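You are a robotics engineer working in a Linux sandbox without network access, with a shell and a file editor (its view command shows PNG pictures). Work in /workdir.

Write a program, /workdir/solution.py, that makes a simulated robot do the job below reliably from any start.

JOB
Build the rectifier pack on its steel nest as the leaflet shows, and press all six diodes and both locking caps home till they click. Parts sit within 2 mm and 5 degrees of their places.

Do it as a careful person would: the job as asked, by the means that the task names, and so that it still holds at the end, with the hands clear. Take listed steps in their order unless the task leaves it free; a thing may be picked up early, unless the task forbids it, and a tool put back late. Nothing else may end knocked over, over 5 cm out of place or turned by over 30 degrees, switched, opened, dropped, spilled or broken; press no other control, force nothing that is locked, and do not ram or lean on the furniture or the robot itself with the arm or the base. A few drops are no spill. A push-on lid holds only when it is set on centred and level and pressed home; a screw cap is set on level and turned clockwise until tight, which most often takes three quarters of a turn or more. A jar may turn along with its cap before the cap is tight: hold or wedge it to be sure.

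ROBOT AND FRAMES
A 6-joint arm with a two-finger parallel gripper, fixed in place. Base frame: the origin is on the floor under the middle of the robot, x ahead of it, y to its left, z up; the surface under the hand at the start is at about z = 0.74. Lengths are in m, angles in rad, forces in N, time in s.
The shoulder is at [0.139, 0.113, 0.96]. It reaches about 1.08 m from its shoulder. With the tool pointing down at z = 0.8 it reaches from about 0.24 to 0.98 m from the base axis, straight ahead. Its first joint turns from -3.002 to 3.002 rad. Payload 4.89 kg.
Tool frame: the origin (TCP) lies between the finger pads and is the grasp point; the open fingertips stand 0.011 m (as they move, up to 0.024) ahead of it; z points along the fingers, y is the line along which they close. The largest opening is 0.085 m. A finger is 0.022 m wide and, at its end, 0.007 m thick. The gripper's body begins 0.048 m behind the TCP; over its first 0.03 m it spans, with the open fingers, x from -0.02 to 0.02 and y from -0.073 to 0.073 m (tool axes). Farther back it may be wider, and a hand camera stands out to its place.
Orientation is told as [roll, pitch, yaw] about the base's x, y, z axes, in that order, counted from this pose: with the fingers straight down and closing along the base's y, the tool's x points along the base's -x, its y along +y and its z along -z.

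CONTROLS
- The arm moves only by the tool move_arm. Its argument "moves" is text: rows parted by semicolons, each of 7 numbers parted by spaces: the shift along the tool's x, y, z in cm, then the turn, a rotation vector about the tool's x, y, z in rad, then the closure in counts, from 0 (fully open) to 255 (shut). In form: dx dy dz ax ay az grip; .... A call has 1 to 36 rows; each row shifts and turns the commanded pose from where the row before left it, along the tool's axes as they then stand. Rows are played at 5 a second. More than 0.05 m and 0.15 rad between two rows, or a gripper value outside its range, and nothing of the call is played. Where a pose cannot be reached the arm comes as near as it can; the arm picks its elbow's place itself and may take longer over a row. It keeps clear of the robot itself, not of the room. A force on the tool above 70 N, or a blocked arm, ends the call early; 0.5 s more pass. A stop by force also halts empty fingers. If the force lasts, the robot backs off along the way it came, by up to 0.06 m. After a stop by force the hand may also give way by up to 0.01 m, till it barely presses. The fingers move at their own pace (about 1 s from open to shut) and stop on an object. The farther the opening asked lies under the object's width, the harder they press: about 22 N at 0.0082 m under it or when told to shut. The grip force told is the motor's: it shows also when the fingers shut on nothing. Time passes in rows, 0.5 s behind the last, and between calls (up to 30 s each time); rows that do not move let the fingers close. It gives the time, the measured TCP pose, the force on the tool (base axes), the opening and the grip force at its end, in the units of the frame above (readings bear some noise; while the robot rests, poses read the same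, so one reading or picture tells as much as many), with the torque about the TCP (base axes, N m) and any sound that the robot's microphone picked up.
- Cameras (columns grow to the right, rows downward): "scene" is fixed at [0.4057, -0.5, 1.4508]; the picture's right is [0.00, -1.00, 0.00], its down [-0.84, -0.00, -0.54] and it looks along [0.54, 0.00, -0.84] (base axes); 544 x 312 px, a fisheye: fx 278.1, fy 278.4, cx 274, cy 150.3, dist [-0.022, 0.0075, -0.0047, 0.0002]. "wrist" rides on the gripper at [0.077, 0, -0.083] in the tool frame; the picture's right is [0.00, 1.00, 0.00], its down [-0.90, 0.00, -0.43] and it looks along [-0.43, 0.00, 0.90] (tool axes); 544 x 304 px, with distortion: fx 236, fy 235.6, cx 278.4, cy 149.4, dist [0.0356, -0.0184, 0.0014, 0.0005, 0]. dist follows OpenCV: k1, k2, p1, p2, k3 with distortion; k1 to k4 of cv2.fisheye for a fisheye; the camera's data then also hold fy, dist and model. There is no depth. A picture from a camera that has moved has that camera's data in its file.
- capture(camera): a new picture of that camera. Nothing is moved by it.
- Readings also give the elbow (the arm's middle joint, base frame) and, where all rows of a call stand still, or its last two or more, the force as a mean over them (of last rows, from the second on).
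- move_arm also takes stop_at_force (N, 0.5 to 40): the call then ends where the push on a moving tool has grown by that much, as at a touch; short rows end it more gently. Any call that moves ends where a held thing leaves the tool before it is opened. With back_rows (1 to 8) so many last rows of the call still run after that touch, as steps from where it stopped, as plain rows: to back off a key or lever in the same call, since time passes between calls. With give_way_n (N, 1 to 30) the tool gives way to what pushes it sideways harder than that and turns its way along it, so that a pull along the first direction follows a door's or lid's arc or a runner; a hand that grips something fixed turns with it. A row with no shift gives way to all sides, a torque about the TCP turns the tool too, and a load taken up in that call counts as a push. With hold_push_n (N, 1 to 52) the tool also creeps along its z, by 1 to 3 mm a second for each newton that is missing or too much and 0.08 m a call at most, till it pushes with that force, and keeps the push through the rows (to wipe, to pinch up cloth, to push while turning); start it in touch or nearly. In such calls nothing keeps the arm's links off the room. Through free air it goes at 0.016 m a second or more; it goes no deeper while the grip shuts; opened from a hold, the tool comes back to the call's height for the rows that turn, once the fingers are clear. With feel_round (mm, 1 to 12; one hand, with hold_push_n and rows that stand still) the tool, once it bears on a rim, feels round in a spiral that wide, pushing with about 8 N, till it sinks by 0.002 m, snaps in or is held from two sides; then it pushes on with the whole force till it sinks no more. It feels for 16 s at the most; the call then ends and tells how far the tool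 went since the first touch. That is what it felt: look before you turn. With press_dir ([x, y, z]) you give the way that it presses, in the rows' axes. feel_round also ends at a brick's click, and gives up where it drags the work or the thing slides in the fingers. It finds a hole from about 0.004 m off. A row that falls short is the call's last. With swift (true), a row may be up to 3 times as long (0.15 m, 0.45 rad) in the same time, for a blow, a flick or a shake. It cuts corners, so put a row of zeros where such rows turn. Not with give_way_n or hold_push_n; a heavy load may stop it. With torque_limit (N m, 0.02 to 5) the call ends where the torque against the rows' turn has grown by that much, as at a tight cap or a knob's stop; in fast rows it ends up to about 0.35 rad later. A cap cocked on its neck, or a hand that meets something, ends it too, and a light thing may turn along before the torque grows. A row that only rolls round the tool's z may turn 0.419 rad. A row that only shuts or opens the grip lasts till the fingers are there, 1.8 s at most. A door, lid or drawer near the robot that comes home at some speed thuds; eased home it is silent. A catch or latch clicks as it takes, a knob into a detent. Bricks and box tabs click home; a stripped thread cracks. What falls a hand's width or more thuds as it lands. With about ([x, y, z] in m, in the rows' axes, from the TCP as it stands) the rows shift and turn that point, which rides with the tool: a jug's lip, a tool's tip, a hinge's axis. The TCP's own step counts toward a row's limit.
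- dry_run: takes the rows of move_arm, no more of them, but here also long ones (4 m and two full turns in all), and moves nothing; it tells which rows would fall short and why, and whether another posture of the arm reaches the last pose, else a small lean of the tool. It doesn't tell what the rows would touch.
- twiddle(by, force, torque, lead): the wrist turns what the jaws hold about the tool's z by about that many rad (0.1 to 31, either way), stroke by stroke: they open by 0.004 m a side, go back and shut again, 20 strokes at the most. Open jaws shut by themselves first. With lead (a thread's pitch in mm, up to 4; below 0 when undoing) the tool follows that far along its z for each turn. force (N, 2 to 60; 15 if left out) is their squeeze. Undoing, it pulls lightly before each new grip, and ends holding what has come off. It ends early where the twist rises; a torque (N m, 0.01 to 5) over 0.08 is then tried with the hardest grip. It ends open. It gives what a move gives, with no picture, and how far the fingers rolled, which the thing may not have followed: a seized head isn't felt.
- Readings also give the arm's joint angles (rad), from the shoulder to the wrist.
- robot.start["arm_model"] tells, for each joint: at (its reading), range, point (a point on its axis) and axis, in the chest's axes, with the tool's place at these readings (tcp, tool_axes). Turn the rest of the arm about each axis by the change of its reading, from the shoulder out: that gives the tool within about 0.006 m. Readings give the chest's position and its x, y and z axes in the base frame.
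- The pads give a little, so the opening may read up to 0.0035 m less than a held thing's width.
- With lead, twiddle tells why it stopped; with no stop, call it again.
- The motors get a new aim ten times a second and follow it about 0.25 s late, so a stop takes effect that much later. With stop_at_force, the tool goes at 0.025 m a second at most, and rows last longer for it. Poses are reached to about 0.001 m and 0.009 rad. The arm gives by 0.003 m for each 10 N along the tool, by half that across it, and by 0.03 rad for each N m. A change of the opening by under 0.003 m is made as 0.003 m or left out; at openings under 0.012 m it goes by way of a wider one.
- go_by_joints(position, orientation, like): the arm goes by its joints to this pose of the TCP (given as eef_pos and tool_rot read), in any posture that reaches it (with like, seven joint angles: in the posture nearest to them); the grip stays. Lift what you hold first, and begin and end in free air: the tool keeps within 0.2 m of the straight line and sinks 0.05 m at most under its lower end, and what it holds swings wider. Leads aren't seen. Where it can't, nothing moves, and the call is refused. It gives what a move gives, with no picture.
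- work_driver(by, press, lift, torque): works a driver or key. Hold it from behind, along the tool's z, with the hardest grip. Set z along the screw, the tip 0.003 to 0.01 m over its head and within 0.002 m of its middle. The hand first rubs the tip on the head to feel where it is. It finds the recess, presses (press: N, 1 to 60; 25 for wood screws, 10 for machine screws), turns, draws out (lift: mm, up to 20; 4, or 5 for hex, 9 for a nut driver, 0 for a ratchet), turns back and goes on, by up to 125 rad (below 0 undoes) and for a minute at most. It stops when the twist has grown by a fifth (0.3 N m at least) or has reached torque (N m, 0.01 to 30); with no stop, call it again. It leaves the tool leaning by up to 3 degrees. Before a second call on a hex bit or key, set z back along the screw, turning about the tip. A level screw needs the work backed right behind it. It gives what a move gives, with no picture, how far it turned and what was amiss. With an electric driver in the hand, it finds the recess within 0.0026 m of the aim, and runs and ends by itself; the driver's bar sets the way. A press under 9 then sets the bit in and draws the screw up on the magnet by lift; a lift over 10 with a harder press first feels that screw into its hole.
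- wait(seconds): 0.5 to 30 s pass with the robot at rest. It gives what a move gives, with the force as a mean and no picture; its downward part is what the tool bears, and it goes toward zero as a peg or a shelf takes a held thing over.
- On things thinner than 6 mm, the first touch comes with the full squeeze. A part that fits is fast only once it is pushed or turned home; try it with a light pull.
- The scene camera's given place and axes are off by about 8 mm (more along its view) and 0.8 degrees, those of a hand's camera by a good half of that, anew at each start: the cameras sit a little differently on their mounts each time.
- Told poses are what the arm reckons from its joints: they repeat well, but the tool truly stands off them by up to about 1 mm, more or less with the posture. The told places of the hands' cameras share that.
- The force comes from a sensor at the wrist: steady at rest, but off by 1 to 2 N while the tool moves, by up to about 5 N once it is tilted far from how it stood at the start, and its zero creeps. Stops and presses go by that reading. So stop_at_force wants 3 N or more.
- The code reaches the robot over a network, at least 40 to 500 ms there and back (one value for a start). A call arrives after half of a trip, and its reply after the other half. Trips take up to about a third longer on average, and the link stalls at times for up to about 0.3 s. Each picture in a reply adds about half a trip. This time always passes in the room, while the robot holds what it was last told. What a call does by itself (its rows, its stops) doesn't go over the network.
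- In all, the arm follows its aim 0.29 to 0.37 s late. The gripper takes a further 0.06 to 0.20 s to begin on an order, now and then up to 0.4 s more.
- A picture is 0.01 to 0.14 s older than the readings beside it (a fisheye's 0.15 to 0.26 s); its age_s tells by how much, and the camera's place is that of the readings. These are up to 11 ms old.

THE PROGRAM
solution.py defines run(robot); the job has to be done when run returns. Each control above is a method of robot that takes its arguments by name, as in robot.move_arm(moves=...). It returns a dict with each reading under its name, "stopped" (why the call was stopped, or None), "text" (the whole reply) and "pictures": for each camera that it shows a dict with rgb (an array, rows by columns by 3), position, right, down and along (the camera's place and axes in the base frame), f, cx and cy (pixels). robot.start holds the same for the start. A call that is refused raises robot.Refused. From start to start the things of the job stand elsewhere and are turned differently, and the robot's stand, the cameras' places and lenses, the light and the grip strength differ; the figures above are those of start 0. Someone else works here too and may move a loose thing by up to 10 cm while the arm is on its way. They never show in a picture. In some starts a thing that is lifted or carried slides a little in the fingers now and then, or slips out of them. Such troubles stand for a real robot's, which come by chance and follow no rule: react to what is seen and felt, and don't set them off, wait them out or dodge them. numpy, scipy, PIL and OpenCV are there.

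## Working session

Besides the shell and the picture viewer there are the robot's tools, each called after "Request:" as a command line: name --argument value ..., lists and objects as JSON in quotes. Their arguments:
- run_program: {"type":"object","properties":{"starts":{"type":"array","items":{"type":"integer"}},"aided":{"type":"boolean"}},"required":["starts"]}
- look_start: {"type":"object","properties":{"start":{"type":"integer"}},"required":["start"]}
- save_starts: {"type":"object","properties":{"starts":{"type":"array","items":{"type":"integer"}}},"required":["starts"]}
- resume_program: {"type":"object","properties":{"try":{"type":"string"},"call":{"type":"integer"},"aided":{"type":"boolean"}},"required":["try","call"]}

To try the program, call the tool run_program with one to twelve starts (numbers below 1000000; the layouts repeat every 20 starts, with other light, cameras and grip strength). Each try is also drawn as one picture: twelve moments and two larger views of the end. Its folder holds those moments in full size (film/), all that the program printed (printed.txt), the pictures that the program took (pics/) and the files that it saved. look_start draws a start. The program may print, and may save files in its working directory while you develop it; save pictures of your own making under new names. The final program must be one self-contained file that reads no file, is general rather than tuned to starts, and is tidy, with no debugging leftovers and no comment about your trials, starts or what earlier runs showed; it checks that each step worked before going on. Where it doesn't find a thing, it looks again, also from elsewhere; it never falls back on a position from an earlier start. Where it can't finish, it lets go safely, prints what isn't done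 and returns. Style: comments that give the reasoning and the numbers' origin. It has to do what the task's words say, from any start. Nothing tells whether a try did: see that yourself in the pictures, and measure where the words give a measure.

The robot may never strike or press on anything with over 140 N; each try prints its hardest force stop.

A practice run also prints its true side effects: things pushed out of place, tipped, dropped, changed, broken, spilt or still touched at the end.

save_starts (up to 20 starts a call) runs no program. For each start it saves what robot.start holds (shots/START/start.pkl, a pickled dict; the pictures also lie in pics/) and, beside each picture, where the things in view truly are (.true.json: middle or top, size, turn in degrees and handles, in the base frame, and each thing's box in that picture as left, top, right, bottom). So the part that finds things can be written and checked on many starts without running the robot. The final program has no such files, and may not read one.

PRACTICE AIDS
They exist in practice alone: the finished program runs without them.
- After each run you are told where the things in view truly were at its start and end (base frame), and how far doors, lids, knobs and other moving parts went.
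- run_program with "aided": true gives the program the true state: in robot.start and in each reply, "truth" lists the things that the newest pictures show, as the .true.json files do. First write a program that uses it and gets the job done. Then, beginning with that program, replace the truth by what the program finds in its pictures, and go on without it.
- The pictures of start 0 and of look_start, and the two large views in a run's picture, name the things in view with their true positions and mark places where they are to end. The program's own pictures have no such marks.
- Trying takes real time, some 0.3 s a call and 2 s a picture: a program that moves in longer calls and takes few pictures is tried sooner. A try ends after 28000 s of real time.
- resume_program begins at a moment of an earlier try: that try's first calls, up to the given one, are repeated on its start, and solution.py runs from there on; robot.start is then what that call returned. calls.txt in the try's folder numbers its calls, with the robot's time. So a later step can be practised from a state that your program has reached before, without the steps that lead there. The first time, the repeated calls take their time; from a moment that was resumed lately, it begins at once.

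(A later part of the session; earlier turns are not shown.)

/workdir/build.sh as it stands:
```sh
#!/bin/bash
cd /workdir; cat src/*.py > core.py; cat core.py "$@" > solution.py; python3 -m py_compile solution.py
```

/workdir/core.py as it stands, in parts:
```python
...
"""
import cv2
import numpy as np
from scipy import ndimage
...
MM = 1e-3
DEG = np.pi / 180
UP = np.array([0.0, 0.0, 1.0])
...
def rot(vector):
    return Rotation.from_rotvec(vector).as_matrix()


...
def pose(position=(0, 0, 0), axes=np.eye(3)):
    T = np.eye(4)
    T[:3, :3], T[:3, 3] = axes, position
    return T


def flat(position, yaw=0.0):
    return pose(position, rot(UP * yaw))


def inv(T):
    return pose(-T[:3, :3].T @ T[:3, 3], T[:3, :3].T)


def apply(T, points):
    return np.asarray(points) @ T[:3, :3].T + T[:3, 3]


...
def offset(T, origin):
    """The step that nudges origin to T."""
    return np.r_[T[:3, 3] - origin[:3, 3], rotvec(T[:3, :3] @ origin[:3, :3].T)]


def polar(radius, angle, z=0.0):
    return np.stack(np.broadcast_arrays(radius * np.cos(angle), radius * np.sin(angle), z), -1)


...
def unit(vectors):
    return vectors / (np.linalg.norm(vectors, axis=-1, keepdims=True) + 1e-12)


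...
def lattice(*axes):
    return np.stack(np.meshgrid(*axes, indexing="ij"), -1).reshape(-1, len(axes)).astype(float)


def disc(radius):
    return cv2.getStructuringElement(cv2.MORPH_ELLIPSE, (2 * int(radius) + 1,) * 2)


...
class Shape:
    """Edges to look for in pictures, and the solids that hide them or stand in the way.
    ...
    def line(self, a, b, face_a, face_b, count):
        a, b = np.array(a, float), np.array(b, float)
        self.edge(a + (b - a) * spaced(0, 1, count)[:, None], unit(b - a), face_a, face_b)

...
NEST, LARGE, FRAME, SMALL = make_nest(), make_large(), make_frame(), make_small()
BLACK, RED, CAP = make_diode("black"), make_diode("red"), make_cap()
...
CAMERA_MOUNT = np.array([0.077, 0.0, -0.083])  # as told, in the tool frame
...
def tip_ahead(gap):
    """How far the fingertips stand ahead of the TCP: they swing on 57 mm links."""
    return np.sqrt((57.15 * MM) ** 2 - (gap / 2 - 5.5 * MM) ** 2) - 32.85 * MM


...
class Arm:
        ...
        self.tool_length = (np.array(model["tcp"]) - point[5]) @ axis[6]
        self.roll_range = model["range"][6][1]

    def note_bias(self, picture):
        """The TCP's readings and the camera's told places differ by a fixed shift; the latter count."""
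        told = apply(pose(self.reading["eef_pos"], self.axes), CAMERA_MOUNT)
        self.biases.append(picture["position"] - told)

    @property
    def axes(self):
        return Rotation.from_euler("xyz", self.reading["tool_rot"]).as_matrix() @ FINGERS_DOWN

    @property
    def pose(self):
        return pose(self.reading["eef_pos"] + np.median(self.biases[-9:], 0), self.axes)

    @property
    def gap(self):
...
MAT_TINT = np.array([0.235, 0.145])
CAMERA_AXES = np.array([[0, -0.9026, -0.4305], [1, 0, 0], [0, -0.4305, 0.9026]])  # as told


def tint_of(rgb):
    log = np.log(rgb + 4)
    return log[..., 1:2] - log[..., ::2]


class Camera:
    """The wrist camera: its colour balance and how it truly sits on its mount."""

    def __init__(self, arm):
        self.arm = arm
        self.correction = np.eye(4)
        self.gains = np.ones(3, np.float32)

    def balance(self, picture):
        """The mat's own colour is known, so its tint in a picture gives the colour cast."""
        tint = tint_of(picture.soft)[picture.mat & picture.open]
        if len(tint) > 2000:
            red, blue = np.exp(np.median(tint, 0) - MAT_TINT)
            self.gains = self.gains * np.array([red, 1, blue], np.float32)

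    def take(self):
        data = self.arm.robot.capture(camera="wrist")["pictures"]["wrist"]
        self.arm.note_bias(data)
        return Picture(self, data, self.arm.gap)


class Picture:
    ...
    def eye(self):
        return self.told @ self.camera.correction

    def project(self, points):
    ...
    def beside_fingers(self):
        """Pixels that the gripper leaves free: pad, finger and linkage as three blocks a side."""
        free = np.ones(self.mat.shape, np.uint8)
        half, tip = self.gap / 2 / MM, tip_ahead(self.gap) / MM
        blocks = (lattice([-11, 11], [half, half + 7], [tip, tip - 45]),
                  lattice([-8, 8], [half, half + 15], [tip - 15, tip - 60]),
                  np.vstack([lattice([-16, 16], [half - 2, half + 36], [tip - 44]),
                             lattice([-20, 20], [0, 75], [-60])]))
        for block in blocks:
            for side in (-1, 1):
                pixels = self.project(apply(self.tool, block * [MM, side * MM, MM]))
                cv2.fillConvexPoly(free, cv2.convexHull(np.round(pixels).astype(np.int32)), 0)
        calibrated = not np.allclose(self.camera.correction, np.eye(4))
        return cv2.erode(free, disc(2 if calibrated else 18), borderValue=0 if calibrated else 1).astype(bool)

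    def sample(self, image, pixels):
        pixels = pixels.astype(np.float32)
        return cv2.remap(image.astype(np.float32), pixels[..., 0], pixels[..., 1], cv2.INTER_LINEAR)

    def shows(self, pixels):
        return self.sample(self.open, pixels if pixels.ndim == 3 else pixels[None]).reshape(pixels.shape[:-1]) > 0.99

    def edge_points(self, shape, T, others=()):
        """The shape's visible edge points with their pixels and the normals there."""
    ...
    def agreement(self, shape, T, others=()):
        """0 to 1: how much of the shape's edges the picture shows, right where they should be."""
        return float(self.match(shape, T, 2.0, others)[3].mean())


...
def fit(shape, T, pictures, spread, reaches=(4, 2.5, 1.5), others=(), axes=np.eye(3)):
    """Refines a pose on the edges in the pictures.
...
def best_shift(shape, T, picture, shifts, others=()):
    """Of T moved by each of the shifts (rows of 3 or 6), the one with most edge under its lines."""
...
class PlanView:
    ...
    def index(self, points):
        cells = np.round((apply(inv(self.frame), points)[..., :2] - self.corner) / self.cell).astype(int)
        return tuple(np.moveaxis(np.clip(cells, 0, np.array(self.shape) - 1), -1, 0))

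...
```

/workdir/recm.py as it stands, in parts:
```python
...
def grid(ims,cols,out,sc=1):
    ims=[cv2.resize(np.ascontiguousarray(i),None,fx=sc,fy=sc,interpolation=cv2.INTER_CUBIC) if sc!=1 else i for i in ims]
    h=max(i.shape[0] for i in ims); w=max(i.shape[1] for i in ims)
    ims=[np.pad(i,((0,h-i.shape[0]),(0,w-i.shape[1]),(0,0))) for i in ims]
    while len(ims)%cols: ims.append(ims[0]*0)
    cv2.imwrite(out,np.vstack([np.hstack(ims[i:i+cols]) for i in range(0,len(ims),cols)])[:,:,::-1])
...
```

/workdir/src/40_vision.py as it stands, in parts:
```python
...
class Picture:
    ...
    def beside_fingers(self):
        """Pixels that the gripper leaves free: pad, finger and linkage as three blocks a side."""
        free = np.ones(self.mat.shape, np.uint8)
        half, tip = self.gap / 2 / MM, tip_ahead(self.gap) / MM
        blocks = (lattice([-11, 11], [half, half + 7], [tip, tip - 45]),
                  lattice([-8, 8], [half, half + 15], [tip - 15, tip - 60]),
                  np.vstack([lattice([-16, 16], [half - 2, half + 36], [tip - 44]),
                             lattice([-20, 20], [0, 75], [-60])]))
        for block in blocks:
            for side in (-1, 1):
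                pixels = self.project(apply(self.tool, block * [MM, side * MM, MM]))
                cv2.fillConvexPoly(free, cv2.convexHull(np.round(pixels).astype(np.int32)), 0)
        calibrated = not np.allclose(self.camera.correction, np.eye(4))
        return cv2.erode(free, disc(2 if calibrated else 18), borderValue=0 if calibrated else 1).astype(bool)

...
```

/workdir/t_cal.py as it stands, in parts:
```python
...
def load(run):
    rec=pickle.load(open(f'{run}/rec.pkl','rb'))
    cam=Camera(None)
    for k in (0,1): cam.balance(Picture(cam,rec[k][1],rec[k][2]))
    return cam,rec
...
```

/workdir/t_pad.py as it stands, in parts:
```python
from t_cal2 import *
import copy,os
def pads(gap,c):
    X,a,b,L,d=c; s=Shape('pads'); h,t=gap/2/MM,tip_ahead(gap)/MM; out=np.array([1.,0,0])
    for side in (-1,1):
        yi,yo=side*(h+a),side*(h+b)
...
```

```bash
cd /workdir && python3 - <<'EOF'
s=open('src/40_vision.py').read()
a=s.index("class Camera:"); b=s.index("    @property\n    def eye(self):")
s=s[:a]+'''def pad_strips(gap):
    """The pads' bare metal sides, which face the camera, in the tool frame (measured in pictures)."""
    pads, half, tip, face = Shape("pads"), gap / 2 / MM, tip_ahead(gap) / MM, np.array([1.0, 0, 0])
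    for side in (-1, 1):
        inner, outer = side * (half + 1.54), side * (half + 6.74)
        for y in (inner, outer):
            pads.line([11.2, y, tip - 5], [11.2, y, tip - 35], face, face, 14)
        for z in (tip - 3.22, tip - 37.26):
            pads.line([11.2, inner + side, z], [11.2, outer - side, z], face, face, 5)
    return pads


class Camera:
    """The wrist camera: its colour balance and how it truly sits on its mount."""

    def __init__(self, arm):
        self.arm = arm
        self.correction = np.eye(4)
        self.gains = np.ones(3, np.float32)
        self.finger_pictures = []

    def take(self):
        data = self.arm.robot.capture(camera="wrist")["pictures"]["wrist"]
        self.arm.note_bias(data)
        return Picture(self, data, self.arm.gap)

    def learn(self, picture):
        """Improves balance and mount from a picture with the fingers wide open; returns it redone.

        The mat's own colour is known, so its tint gives the colour cast. The camera sits
        some 5 mm off its told place; the pads show where, to 0.3 mm near the fingertips.
        """
        tint = tint_of(picture.soft)[picture.mat & picture.open]
        if len(tint) > 2000:
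            red, blue = np.exp(np.median(tint, 0) - MAT_TINT)
            self.gains = self.gains * np.array([red, 1, blue], np.float32)
        own = copy.copy(picture)
        own.told, own.open = MOUNT, np.ones_like(picture.open)
        self.finger_pictures.append(own)
        pads, pictures = pad_strips(picture.gap), self.finger_pictures
        across = lattice(*[np.arange(-12, 12.1, 0.5) * MM] * 2) @ CAMERA_AXES[:, :2].T
        guesses = [MOUNT @ self.correction @ inv(MOUNT)]
        self.correction = np.eye(4)
        guesses = [inv(guesses[0])] + [best_shift(pads, pose(CAMERA_AXES[:, 2] * depth), own, across)
                                       for depth in np.arange(-18, 18.1, 2) * MM]
        guesses = [fit(pads, T, [own], [3 * MM] * 3 + [0.006] * 3, (3, 2)) for T in guesses]
        best = max(guesses, key=lambda T: sum(p.agreement(pads, T) for p in pictures))
        best = fit(pads, pose(best[:3, 3]), pictures, [3 * MM] * 3 + [0.006] * 3, (3, 2, 1.5))
        self.correction = inv(MOUNT) @ inv(best) @ MOUNT
        return Picture(self, picture.data, picture.gap)


class Picture:
    def __init__(self, camera, data, gap):
        self.camera, self.data, self.gap = camera, data, gap
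        axes = Rotation.from_matrix(np.c_[data["right"], data["down"], data["along"]]).as_matrix()
        self.told = pose(data["position"], axes)
        self.tool = self.told @ inv(MOUNT)
        rgb = data["rgb"].astype(np.float32) * camera.gains
        self.sharp = cv2.GaussianBlur(rgb, (0, 0), 0.6)
        self.soft = cv2.GaussianBlur(rgb, (0, 0), 1.0)
        tint = tint_of(self.soft)
        # Greenness is 0.19 on the mat in any light, 0.1 or less on floor, walls and parts.
        self.mat = tint.mean(2) - 0.5 * np.maximum(abs(tint[..., 0] - tint[..., 1] - 0.09) - 0.2, 0) > 0.125
        self.open = self.beside_fingers()

'''+s[b:]
s=s.replace('''[0, -0.4305, 0.9026]])  # as told
''','''[0, -0.4305, 0.9026]])  # as told
MOUNT = pose(CAMERA_MOUNT, CAMERA_AXES)
''')
s=s.replace('''        calibrated = not np.allclose(self.camera.correction, np.eye(4))
        return cv2.erode(free, disc(2 if calibrated else 18), borderValue=0 if calibrated else 1).astype(bool)
''','''        return cv2.erode(free, disc(1), borderValue=0).astype(bool)
''')
s=s.replace('''        guesses = [MOUNT @ self.correction @ inv(MOUNT)]
        self.correction = np.eye(4)
        guesses = [inv(guesses[0])] + [best_shift(pads, pose(CAMERA_AXES[:, 2] * depth), own, across)
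                                       for depth in np.arange(-18, 18.1, 2) * MM]
''','''        guesses, self.correction = [MOUNT @ inv(MOUNT @ self.correction)], np.eye(4)
        guesses += [best_shift(pads, pose(CAMERA_AXES[:, 2] * depth), own, across)
                    for depth in np.arange(-18, 18.1, 2) * MM]
''')
open('src/40_vision.py','w').write(s)
s=open('src/10_base.py').read()
s=s.replace("import cv2\n","import copy\n\nimport cv2\n")
open('src/10_base.py','w').write(s)
EOF
./build.sh; cat > tl.py <<'EOF'
from core import *
import pickle,recm,sys,time,glob
np.set_printoptions(suppress=True,precision=2,linewidth=200)
def load(run,verbose=False):
    rec=pickle.load(open(f'{run}/rec.pkl','rb')); cam=Camera(None)
    for t,d,g in rec:
        if g>0.08:
            cam.learn(Picture(cam,d,g))
            if verbose: print('   ',offset(cam.correction,np.eye(4))*1000)
    return cam,[(t,Picture(cam,d,g)) for t,d,g in rec]
def overlay(p,items,sc=2,crop=None,gamma=1.0,others=()):
    im=cv2.resize(np.clip(255*(p.data['rgb']/255.)**gamma,0,255).astype(np.uint8),None,fx=sc,fy=sc,interpolation=cv2.INTER_CUBIC)
    for k,(sh,T) in enumerate(items):
        _,px,_=p.edge_points(sh,T,[o for o in list(items)+list(others) if o[1] is not T])
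        for u,v in (px+0.5)*sc-0.5: cv2.circle(im,(int(round(u)),int(round(v))),0 if sc<5 else 1,[(255,255,0),(0,255,255),(255,0,255)][k%3],-1)
    if crop is not None:
        x0,y0,x1,y1=[int(c*sc) for c in crop]; im=im[max(y0,0):y1,max(x0,0):x1]
    return im
def around(p,pt,r):
    u,v=p.project(pt); return (u-r,v-r,u+r,v+r)
EOF
cat > t_x.py <<'EOF'
from tl import *
data=[]
for run in sorted(glob.glob('runs/009_*'))+[f'runs/008_start{s}' for s in (0,1,2,4,5,6,8)]:
    t=time.time(); cam,ps=load(run,run[-1] in '35'); print(run,offset(cam.correction,np.eye(4))*1000,cam.gains,round(time.time()-t,1))
    cam.finger_pictures=[]
    data.append((run,cam,[(t,p.data,p.gap) for t,p in ps]))
pickle.dump(data,open('survey.pkl','wb'))
ims=[]
for run,cam,rec in data[:2]:
    for k in (0,4):
        p=Picture(cam,*rec[k][1:]); im=p.data['rgb'].copy(); im[p.open^cv2.erode(p.open.astype(np.uint8),disc(1)).astype(bool)]=(255,0,0); ims.append(im)
recm.grid(ims,2,'v/a.png',1.5)
EOF
python3 t_x.py
```

```text
runs/009_start10 [-0.34 -1.13 -9.78 -3.13  5.87 -4.44] [0.97 1.   1.02] 1.0
runs/009_start11 [-0.26 -1.35 -5.75 -3.31  1.54  1.11] [0.99 1.   0.99] 1.3
runs/009_start12 [ 1.06 -3.39  1.6   6.06  1.56  4.36] [0.97 1.   1.04] 1.2
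    [ 1.   -0.1  -0.73  9.76 -3.64  2.08]
    [ 0.98 -0.27 -0.72  7.57 -3.47  2.03]
    [ 1.12 -0.42 -0.68  5.8  -4.47  2.67]
runs/009_start13 [ 1.12 -0.42 -0.68  5.8  -4.47  2.67] [0.97 1.   1.02] 0.9
runs/009_start14 [ -6.18  -1.88 -11.43  -7.67   2.09  -3.94] [1.   1.   0.99] 1.1
    [-4.91 -1.36 -9.75  5.55  2.22 -3.06]
    [-4.81 -1.34 -9.75  5.85  1.57 -2.59]
    [-4.91 -1.22 -9.78  7.02  2.25 -2.87]
    [-5.01 -1.31 -9.72  6.05  2.94 -3.35]
runs/009_start15 [-5.01 -1.31 -9.72  6.05  2.94 -3.35] [0.99 1.   1.01] 1.4
runs/009_start16 [-0.3  -1.09  4.7   0.21  4.06 -4.53] [0.99 1.   1.04] 1.7
    [-0.45 -1.2  -6.13 -0.92  1.9  -6.88]
    [-0.36 -1.73 -6.06 -6.77  1.42 -6.26]
    [-0.39 -1.95 -5.98 -9.21  1.63 -6.26]
runs/009_start3 [-0.39 -1.95 -5.98 -9.21  1.63 -6.26] [1.04 1.   0.96] 0.9
runs/009_start7 [-2.52  0.93  1.68 -1.68  2.33  1.13] [0.99 1.   1.  ] 0.9
runs/009_start9 [ 2.87 -2.43 -1.06 -1.56  5.79  4.11] [1.03 1.   0.98] 1.3
runs/008_start0 [ 3.62 -1.97  0.46 -3.54  2.19  3.65] [1.01 1.   0.99] 0.3
runs/008_start1 [-2.56  3.39  2.06  2.51 -4.43  7.33] [1.   1.   0.97] 0.3
runs/008_start2 [-3.33  4.45  4.35  2.67 -0.85 -5.3 ] [1.07 1.   0.95] 0.3
runs/008_start4 [ 1.7  -0.26  4.42 -2.37  4.66 -3.4 ] [1.02 1.   1.  ] 0.3
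    [ -6.35   1.96 -10.73  -0.2   -2.33  -4.33]
runs/008_start5 [ -6.35   1.96 -10.73  -0.2   -2.33  -4.33] [0.97 1.   1.02] 0.3
runs/008_start6 [ 5.42 -0.52  3.61  2.44 -0.83  5.06] [1.04 1.   0.98] 0.3
runs/008_start8 [-0.75  1.77 -3.98  2.66  2.1  -3.33] [1.   1.   1.01] 0.3
```

View /workdir/v/a.png

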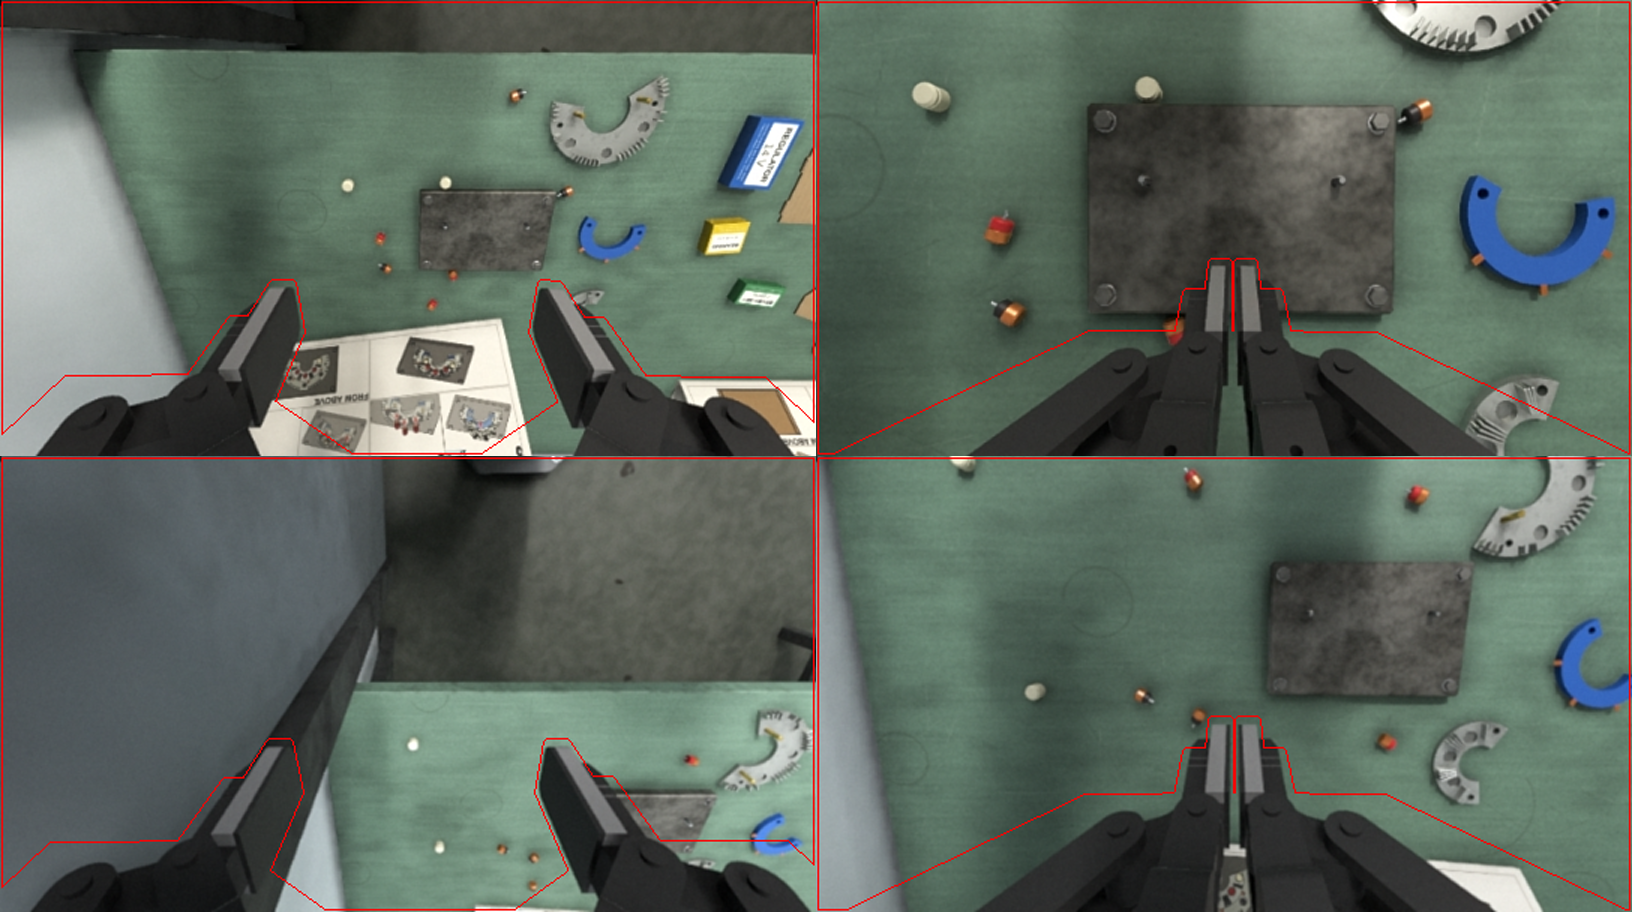

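```bash
cd /workdir && python3 - <<'EOF'
s=open('src/40_vision.py').read()
a=s.index("        blocks = (lattice"); b=s.index("        for block in blocks:")
s=s[:a]+'''        pad = [half, half + 7]
        blocks = (np.vstack([lattice([-11, 11], pad, [tip - 2, tip - 45]), lattice([-9, 9], pad, [tip])]),
                  lattice([-8, 8], [half, half + 15], [tip - 15, tip - 60]),
                  np.vstack([lattice([-15, 15], [half - 2, half + 29], [tip - 46]),
                             lattice([-16, 16], [0, 68], [-66])]))
'''+s[b:]
open('src/40_vision.py','w').write(s)
EOF
./build.sh; cat >> tl.py <<'EOF'
import json
def truth(start):
    out=[]
    for c in ('wrist','scene'):
        for t in json.load(open(f'shots/{start}/pics/000_{c}.true.json'))['things']:
            if not any(t['name']==o['name'] and t['centre']==o['centre'] for o in out): out.append(t)
    return out
def surveys():
    for run,cam,rec in pickle.load(open('survey.pkl','rb')):
        yield run,int(run.split('start')[1]),cam,[(t,Picture(cam,d,g)) for t,d,g in rec]
EOF
cat > t_x.py <<'EOF'
from tl import *
rows=[]
for run,st,cam,ps in surveys():
    ims=[]
    for name in ('black diode','red diode','locking cap'):
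        got=[]
        for tags in (('scan',),('cal',)):
            n=0
            for t in truth(st):
                if t['name']!=name: continue
                for tag,p in ps:
                    c=np.array(t['centre']); u,v=p.project(c)
                    if tag in tags and 20<u<520 and 20<v<280 and p.open[int(v)-10:int(v)+10,int(u)-10:int(u)+10].all() and n<2:
                        r=14*236/np.linalg.norm(c-p.eye[:3,3])/1000
                        im=cv2.getRectSubPix(p.data['rgb'],(int(2*r),int(2*r)),(u,v)); got.append(cv2.resize(im,(80,80),interpolation=cv2.INTER_CUBIC)); n+=1; break
            got+=[np.zeros((80,80,3),np.uint8)]*(2-n)
        ims+=got
    rows+=ims
recm.grid(rows,24,'v/a.png')
EOF
python3 t_x.py
```

```text
(no output)
```

View /workdir/v/a.png

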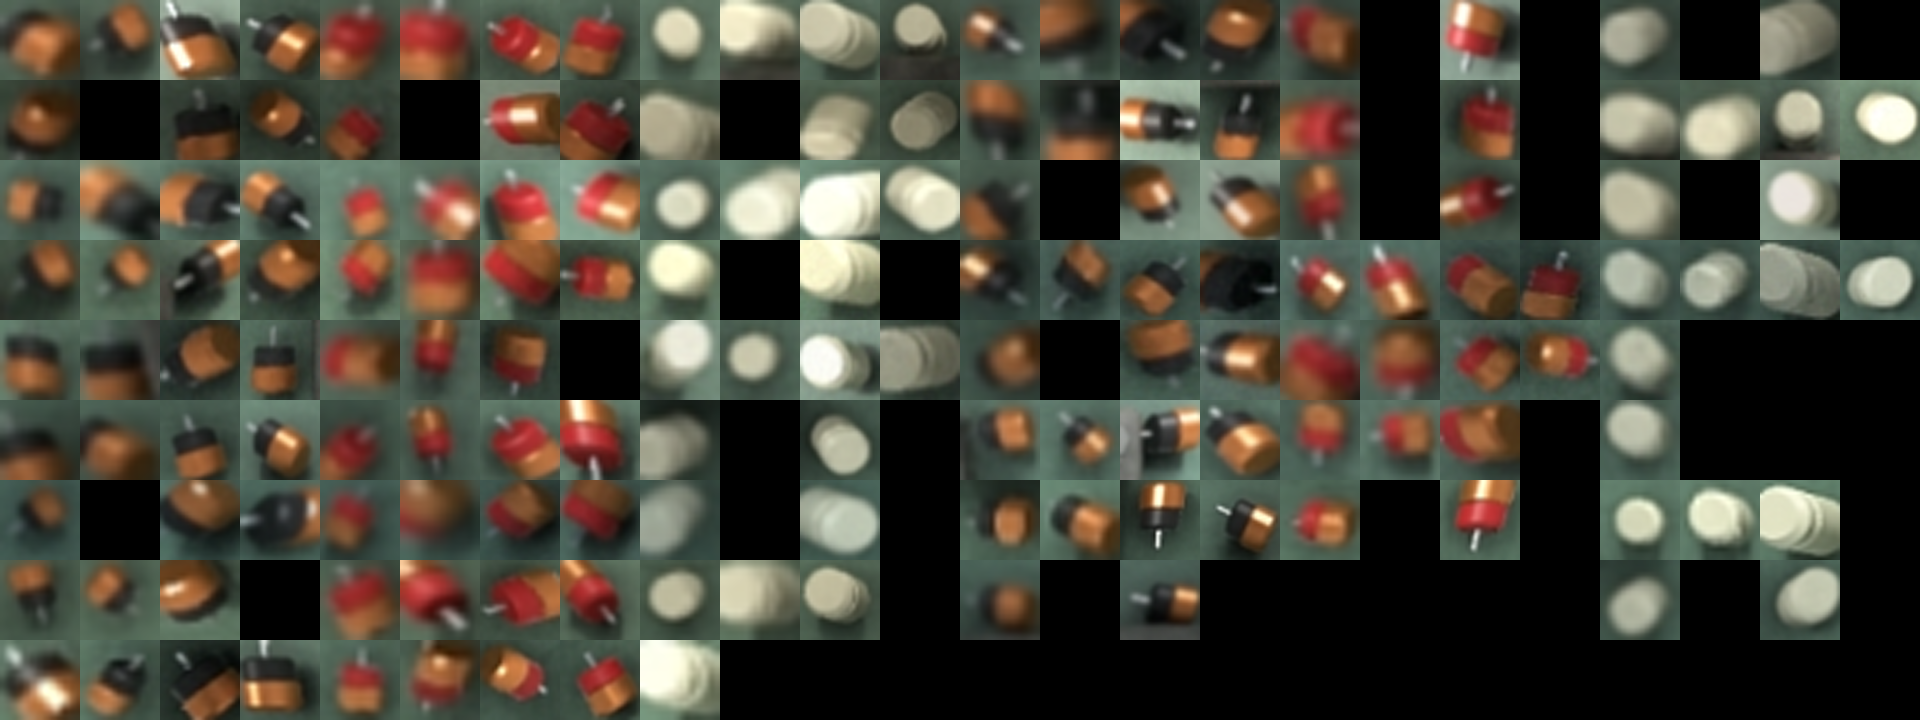

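```bash
cd /workdir && cat > t_x.py <<'EOF'
from tl import *
import collections
def lying(c,yaw): 
    R=rot(UP*yaw)@rot([0,np.pi/2,0]); return pose(np.r_[c[:2],0.7403+0.0063]-R[:,2]*0.0095,R)
S=collections.defaultdict(list)
for run,st,cam,ps in surveys():
    for t in truth(st):
        name=t['name']; c=np.array(t.get('centre')); yaw=t.get('yaw',0)*DEG
        if 'diode' in name: sh=BLACK; T=lying(c,yaw); a=np.arange(12)*30*DEG; pts={'copper':(polar(6.3,a,4)*MM,polar(1,a)),name:(polar(5.5,a,10.5)*MM,polar(1,a))}
        elif 'cap' in name: sh=CAP; T=flat([*c[:2],0.7403]); a=np.arange(6)*60*DEG; pts={'cap':(polar(3,a,12)*MM,polar(0,a,1))}
        elif name in('large heat sink','small heat sink','lead frame'):
            sh={'l':LARGE if 'large' in name else FRAME,'s':SMALL}[name[0]]; r0,r1,h,th=sh.ring
            back={LARGE:20.3,SMALL:13.8,FRAME:16.9}[sh]*MM
            T=flat([*c[:2],0.7403],yaw+90*DEG)@pose([-back,0,0]); a=np.linspace(-1.4,1.4,15); pts={name:(polar(r0+0.006,a,th),polar(0,a,1))}
        else: continue
        for tag,p in ps:
            if tag not in('cal','scan'): continue
            px=p.project(T[:3,3])
            if not(20<px[0]<520 and 20<px[1]<280 and p.open[int(px[1])-10:int(px[1])+10,int(px[0])-10:int(px[0])+10].all()): continue
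            T2=fit(sh,T,[p],[0.002,0.002,0,0,0,0.02])
            u,v=px.astype(int); w=np.s_[max(v-50,0):v+50,max(u-50,0):u+50]; ref=np.median(p.soft[w][(p.mat&p.open)[w]].max(1))
            for k,(q,n) in pts.items():
                q=apply(T2,q); n=n@T2[:3,:3].T; ok=(unit(p.eye[:3,3]-q)*n).sum(1)>0.6; pq=p.project(q); ok&=p.shows(pq)
                if ok.any():
                    rgb=p.sample(p.soft,pq[ok][None])[0]; S[k,tag].append(np.c_[tint_of(rgb),rgb.max(1)/ref,rgb.max(1)])
for k in sorted(S):
    x=np.vstack(S[k]); print(k,len(x),*[np.percentile(x[:,i],[2,10,50,90,98]) for i in range(4)])
EOF
python3 t_x.py
```

```text
('black diode', 'cal') 306 [-0.25 -0.08 -0.    0.05  0.1 ] [0.   0.01 0.04 0.12 0.27] [0.22 0.3  0.45 0.71 1.02] [ 20.71  30.92  47.09  83.31 118.12]
('black diode', 'scan') 174 [-0.33 -0.12 -0.05  0.04  0.1 ] [0.07 0.09 0.14 0.2  0.35] [0.31 0.35 0.47 0.63 1.02] [ 29.01  36.7   52.61  74.72 105.98]
('cap', 'cal') 282 [-0.02 -0.01  0.    0.01  0.03] [-0.01  0.06  0.14  0.15  0.15] [1.53 1.77 1.93 2.13 2.26] [143.22 158.39 198.56 250.82 255.82]
('cap', 'scan') 210 [-0.02 -0.01  0.    0.02  0.03] [0.01 0.07 0.14 0.14 0.15] [1.6  1.69 1.83 1.99 2.12] [129.67 167.41 199.48 251.32 254.38]
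('copper', 'cal') 491 [-0.51 -0.49 -0.45 -0.25 -0.1 ] [0.18 0.32 0.52 0.59 0.63] [0.72 1.03 1.54 2.02 2.42] [ 81.22 108.33 156.36 219.12 243.79]
('copper', 'scan') 311 [-0.49 -0.46 -0.4  -0.27 -0.1 ] [0.22 0.34 0.44 0.49 0.52] [0.7  0.96 1.35 1.63 1.9 ] [ 74.8  102.76 146.45 189.4  222.5 ]
('large heat sink', 'cal') 244 [-0.04 -0.01  0.02  0.04  0.05] [-0.04 -0.01  0.04  0.06  0.06] [1.17 1.24 1.4  2.15 2.44] [133.01 140.87 201.74 258.82 265.46]
('large heat sink', 'scan') 209 [-0.01  0.01  0.03  0.05  0.07] [0.01 0.02 0.04 0.05 0.1 ] [1.09 1.17 1.37 1.87 2.39] [100.73 119.77 147.15 227.08 251.58]
('lead frame', 'cal') 391 [0.25 0.5  0.59 0.62 0.63] [-0.61 -0.6  -0.57 -0.54 -0.41] [1.23 1.32 1.39 1.57 1.77] [126.01 132.5  188.52 224.22 231.15]
('lead frame', 'scan') 419 [0.46 0.56 0.59 0.62 0.63] [-0.6  -0.6  -0.57 -0.55 -0.5 ] [1.3  1.33 1.42 1.54 1.68] [122.59 148.   185.23 226.77 239.27]
('red diode', 'cal') 184 [-1.34 -1.27 -1.13 -0.92 -0.73] [-0.05 -0.03  0.01  0.06  0.14] [0.79 1.15 1.52 1.74 1.98] [ 84.23 106.02 145.86 191.1  221.53]
('red diode', 'scan') 138 [-1.14 -1.06 -0.91 -0.67 -0.58] [0.04 0.06 0.1  0.17 0.28] [0.81 1.05 1.32 1.5  1.61] [ 91.07 106.82 142.28 183.68 200.74]
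('small heat sink', 'cal') 335 [0.01 0.03 0.04 0.06 0.07] [-0.    0.03  0.04  0.06  0.06] [0.63 0.8  1.14 1.58 1.83] [ 67.3   84.35 120.67 179.61 243.07]
('small heat sink', 'scan') 402 [0.03 0.03 0.04 0.05 0.06] [0.03 0.03 0.04 0.05 0.06] [0.64 0.77 1.01 1.24 1.5 ] [ 74.02  89.01 119.37 158.59 187.38]
```

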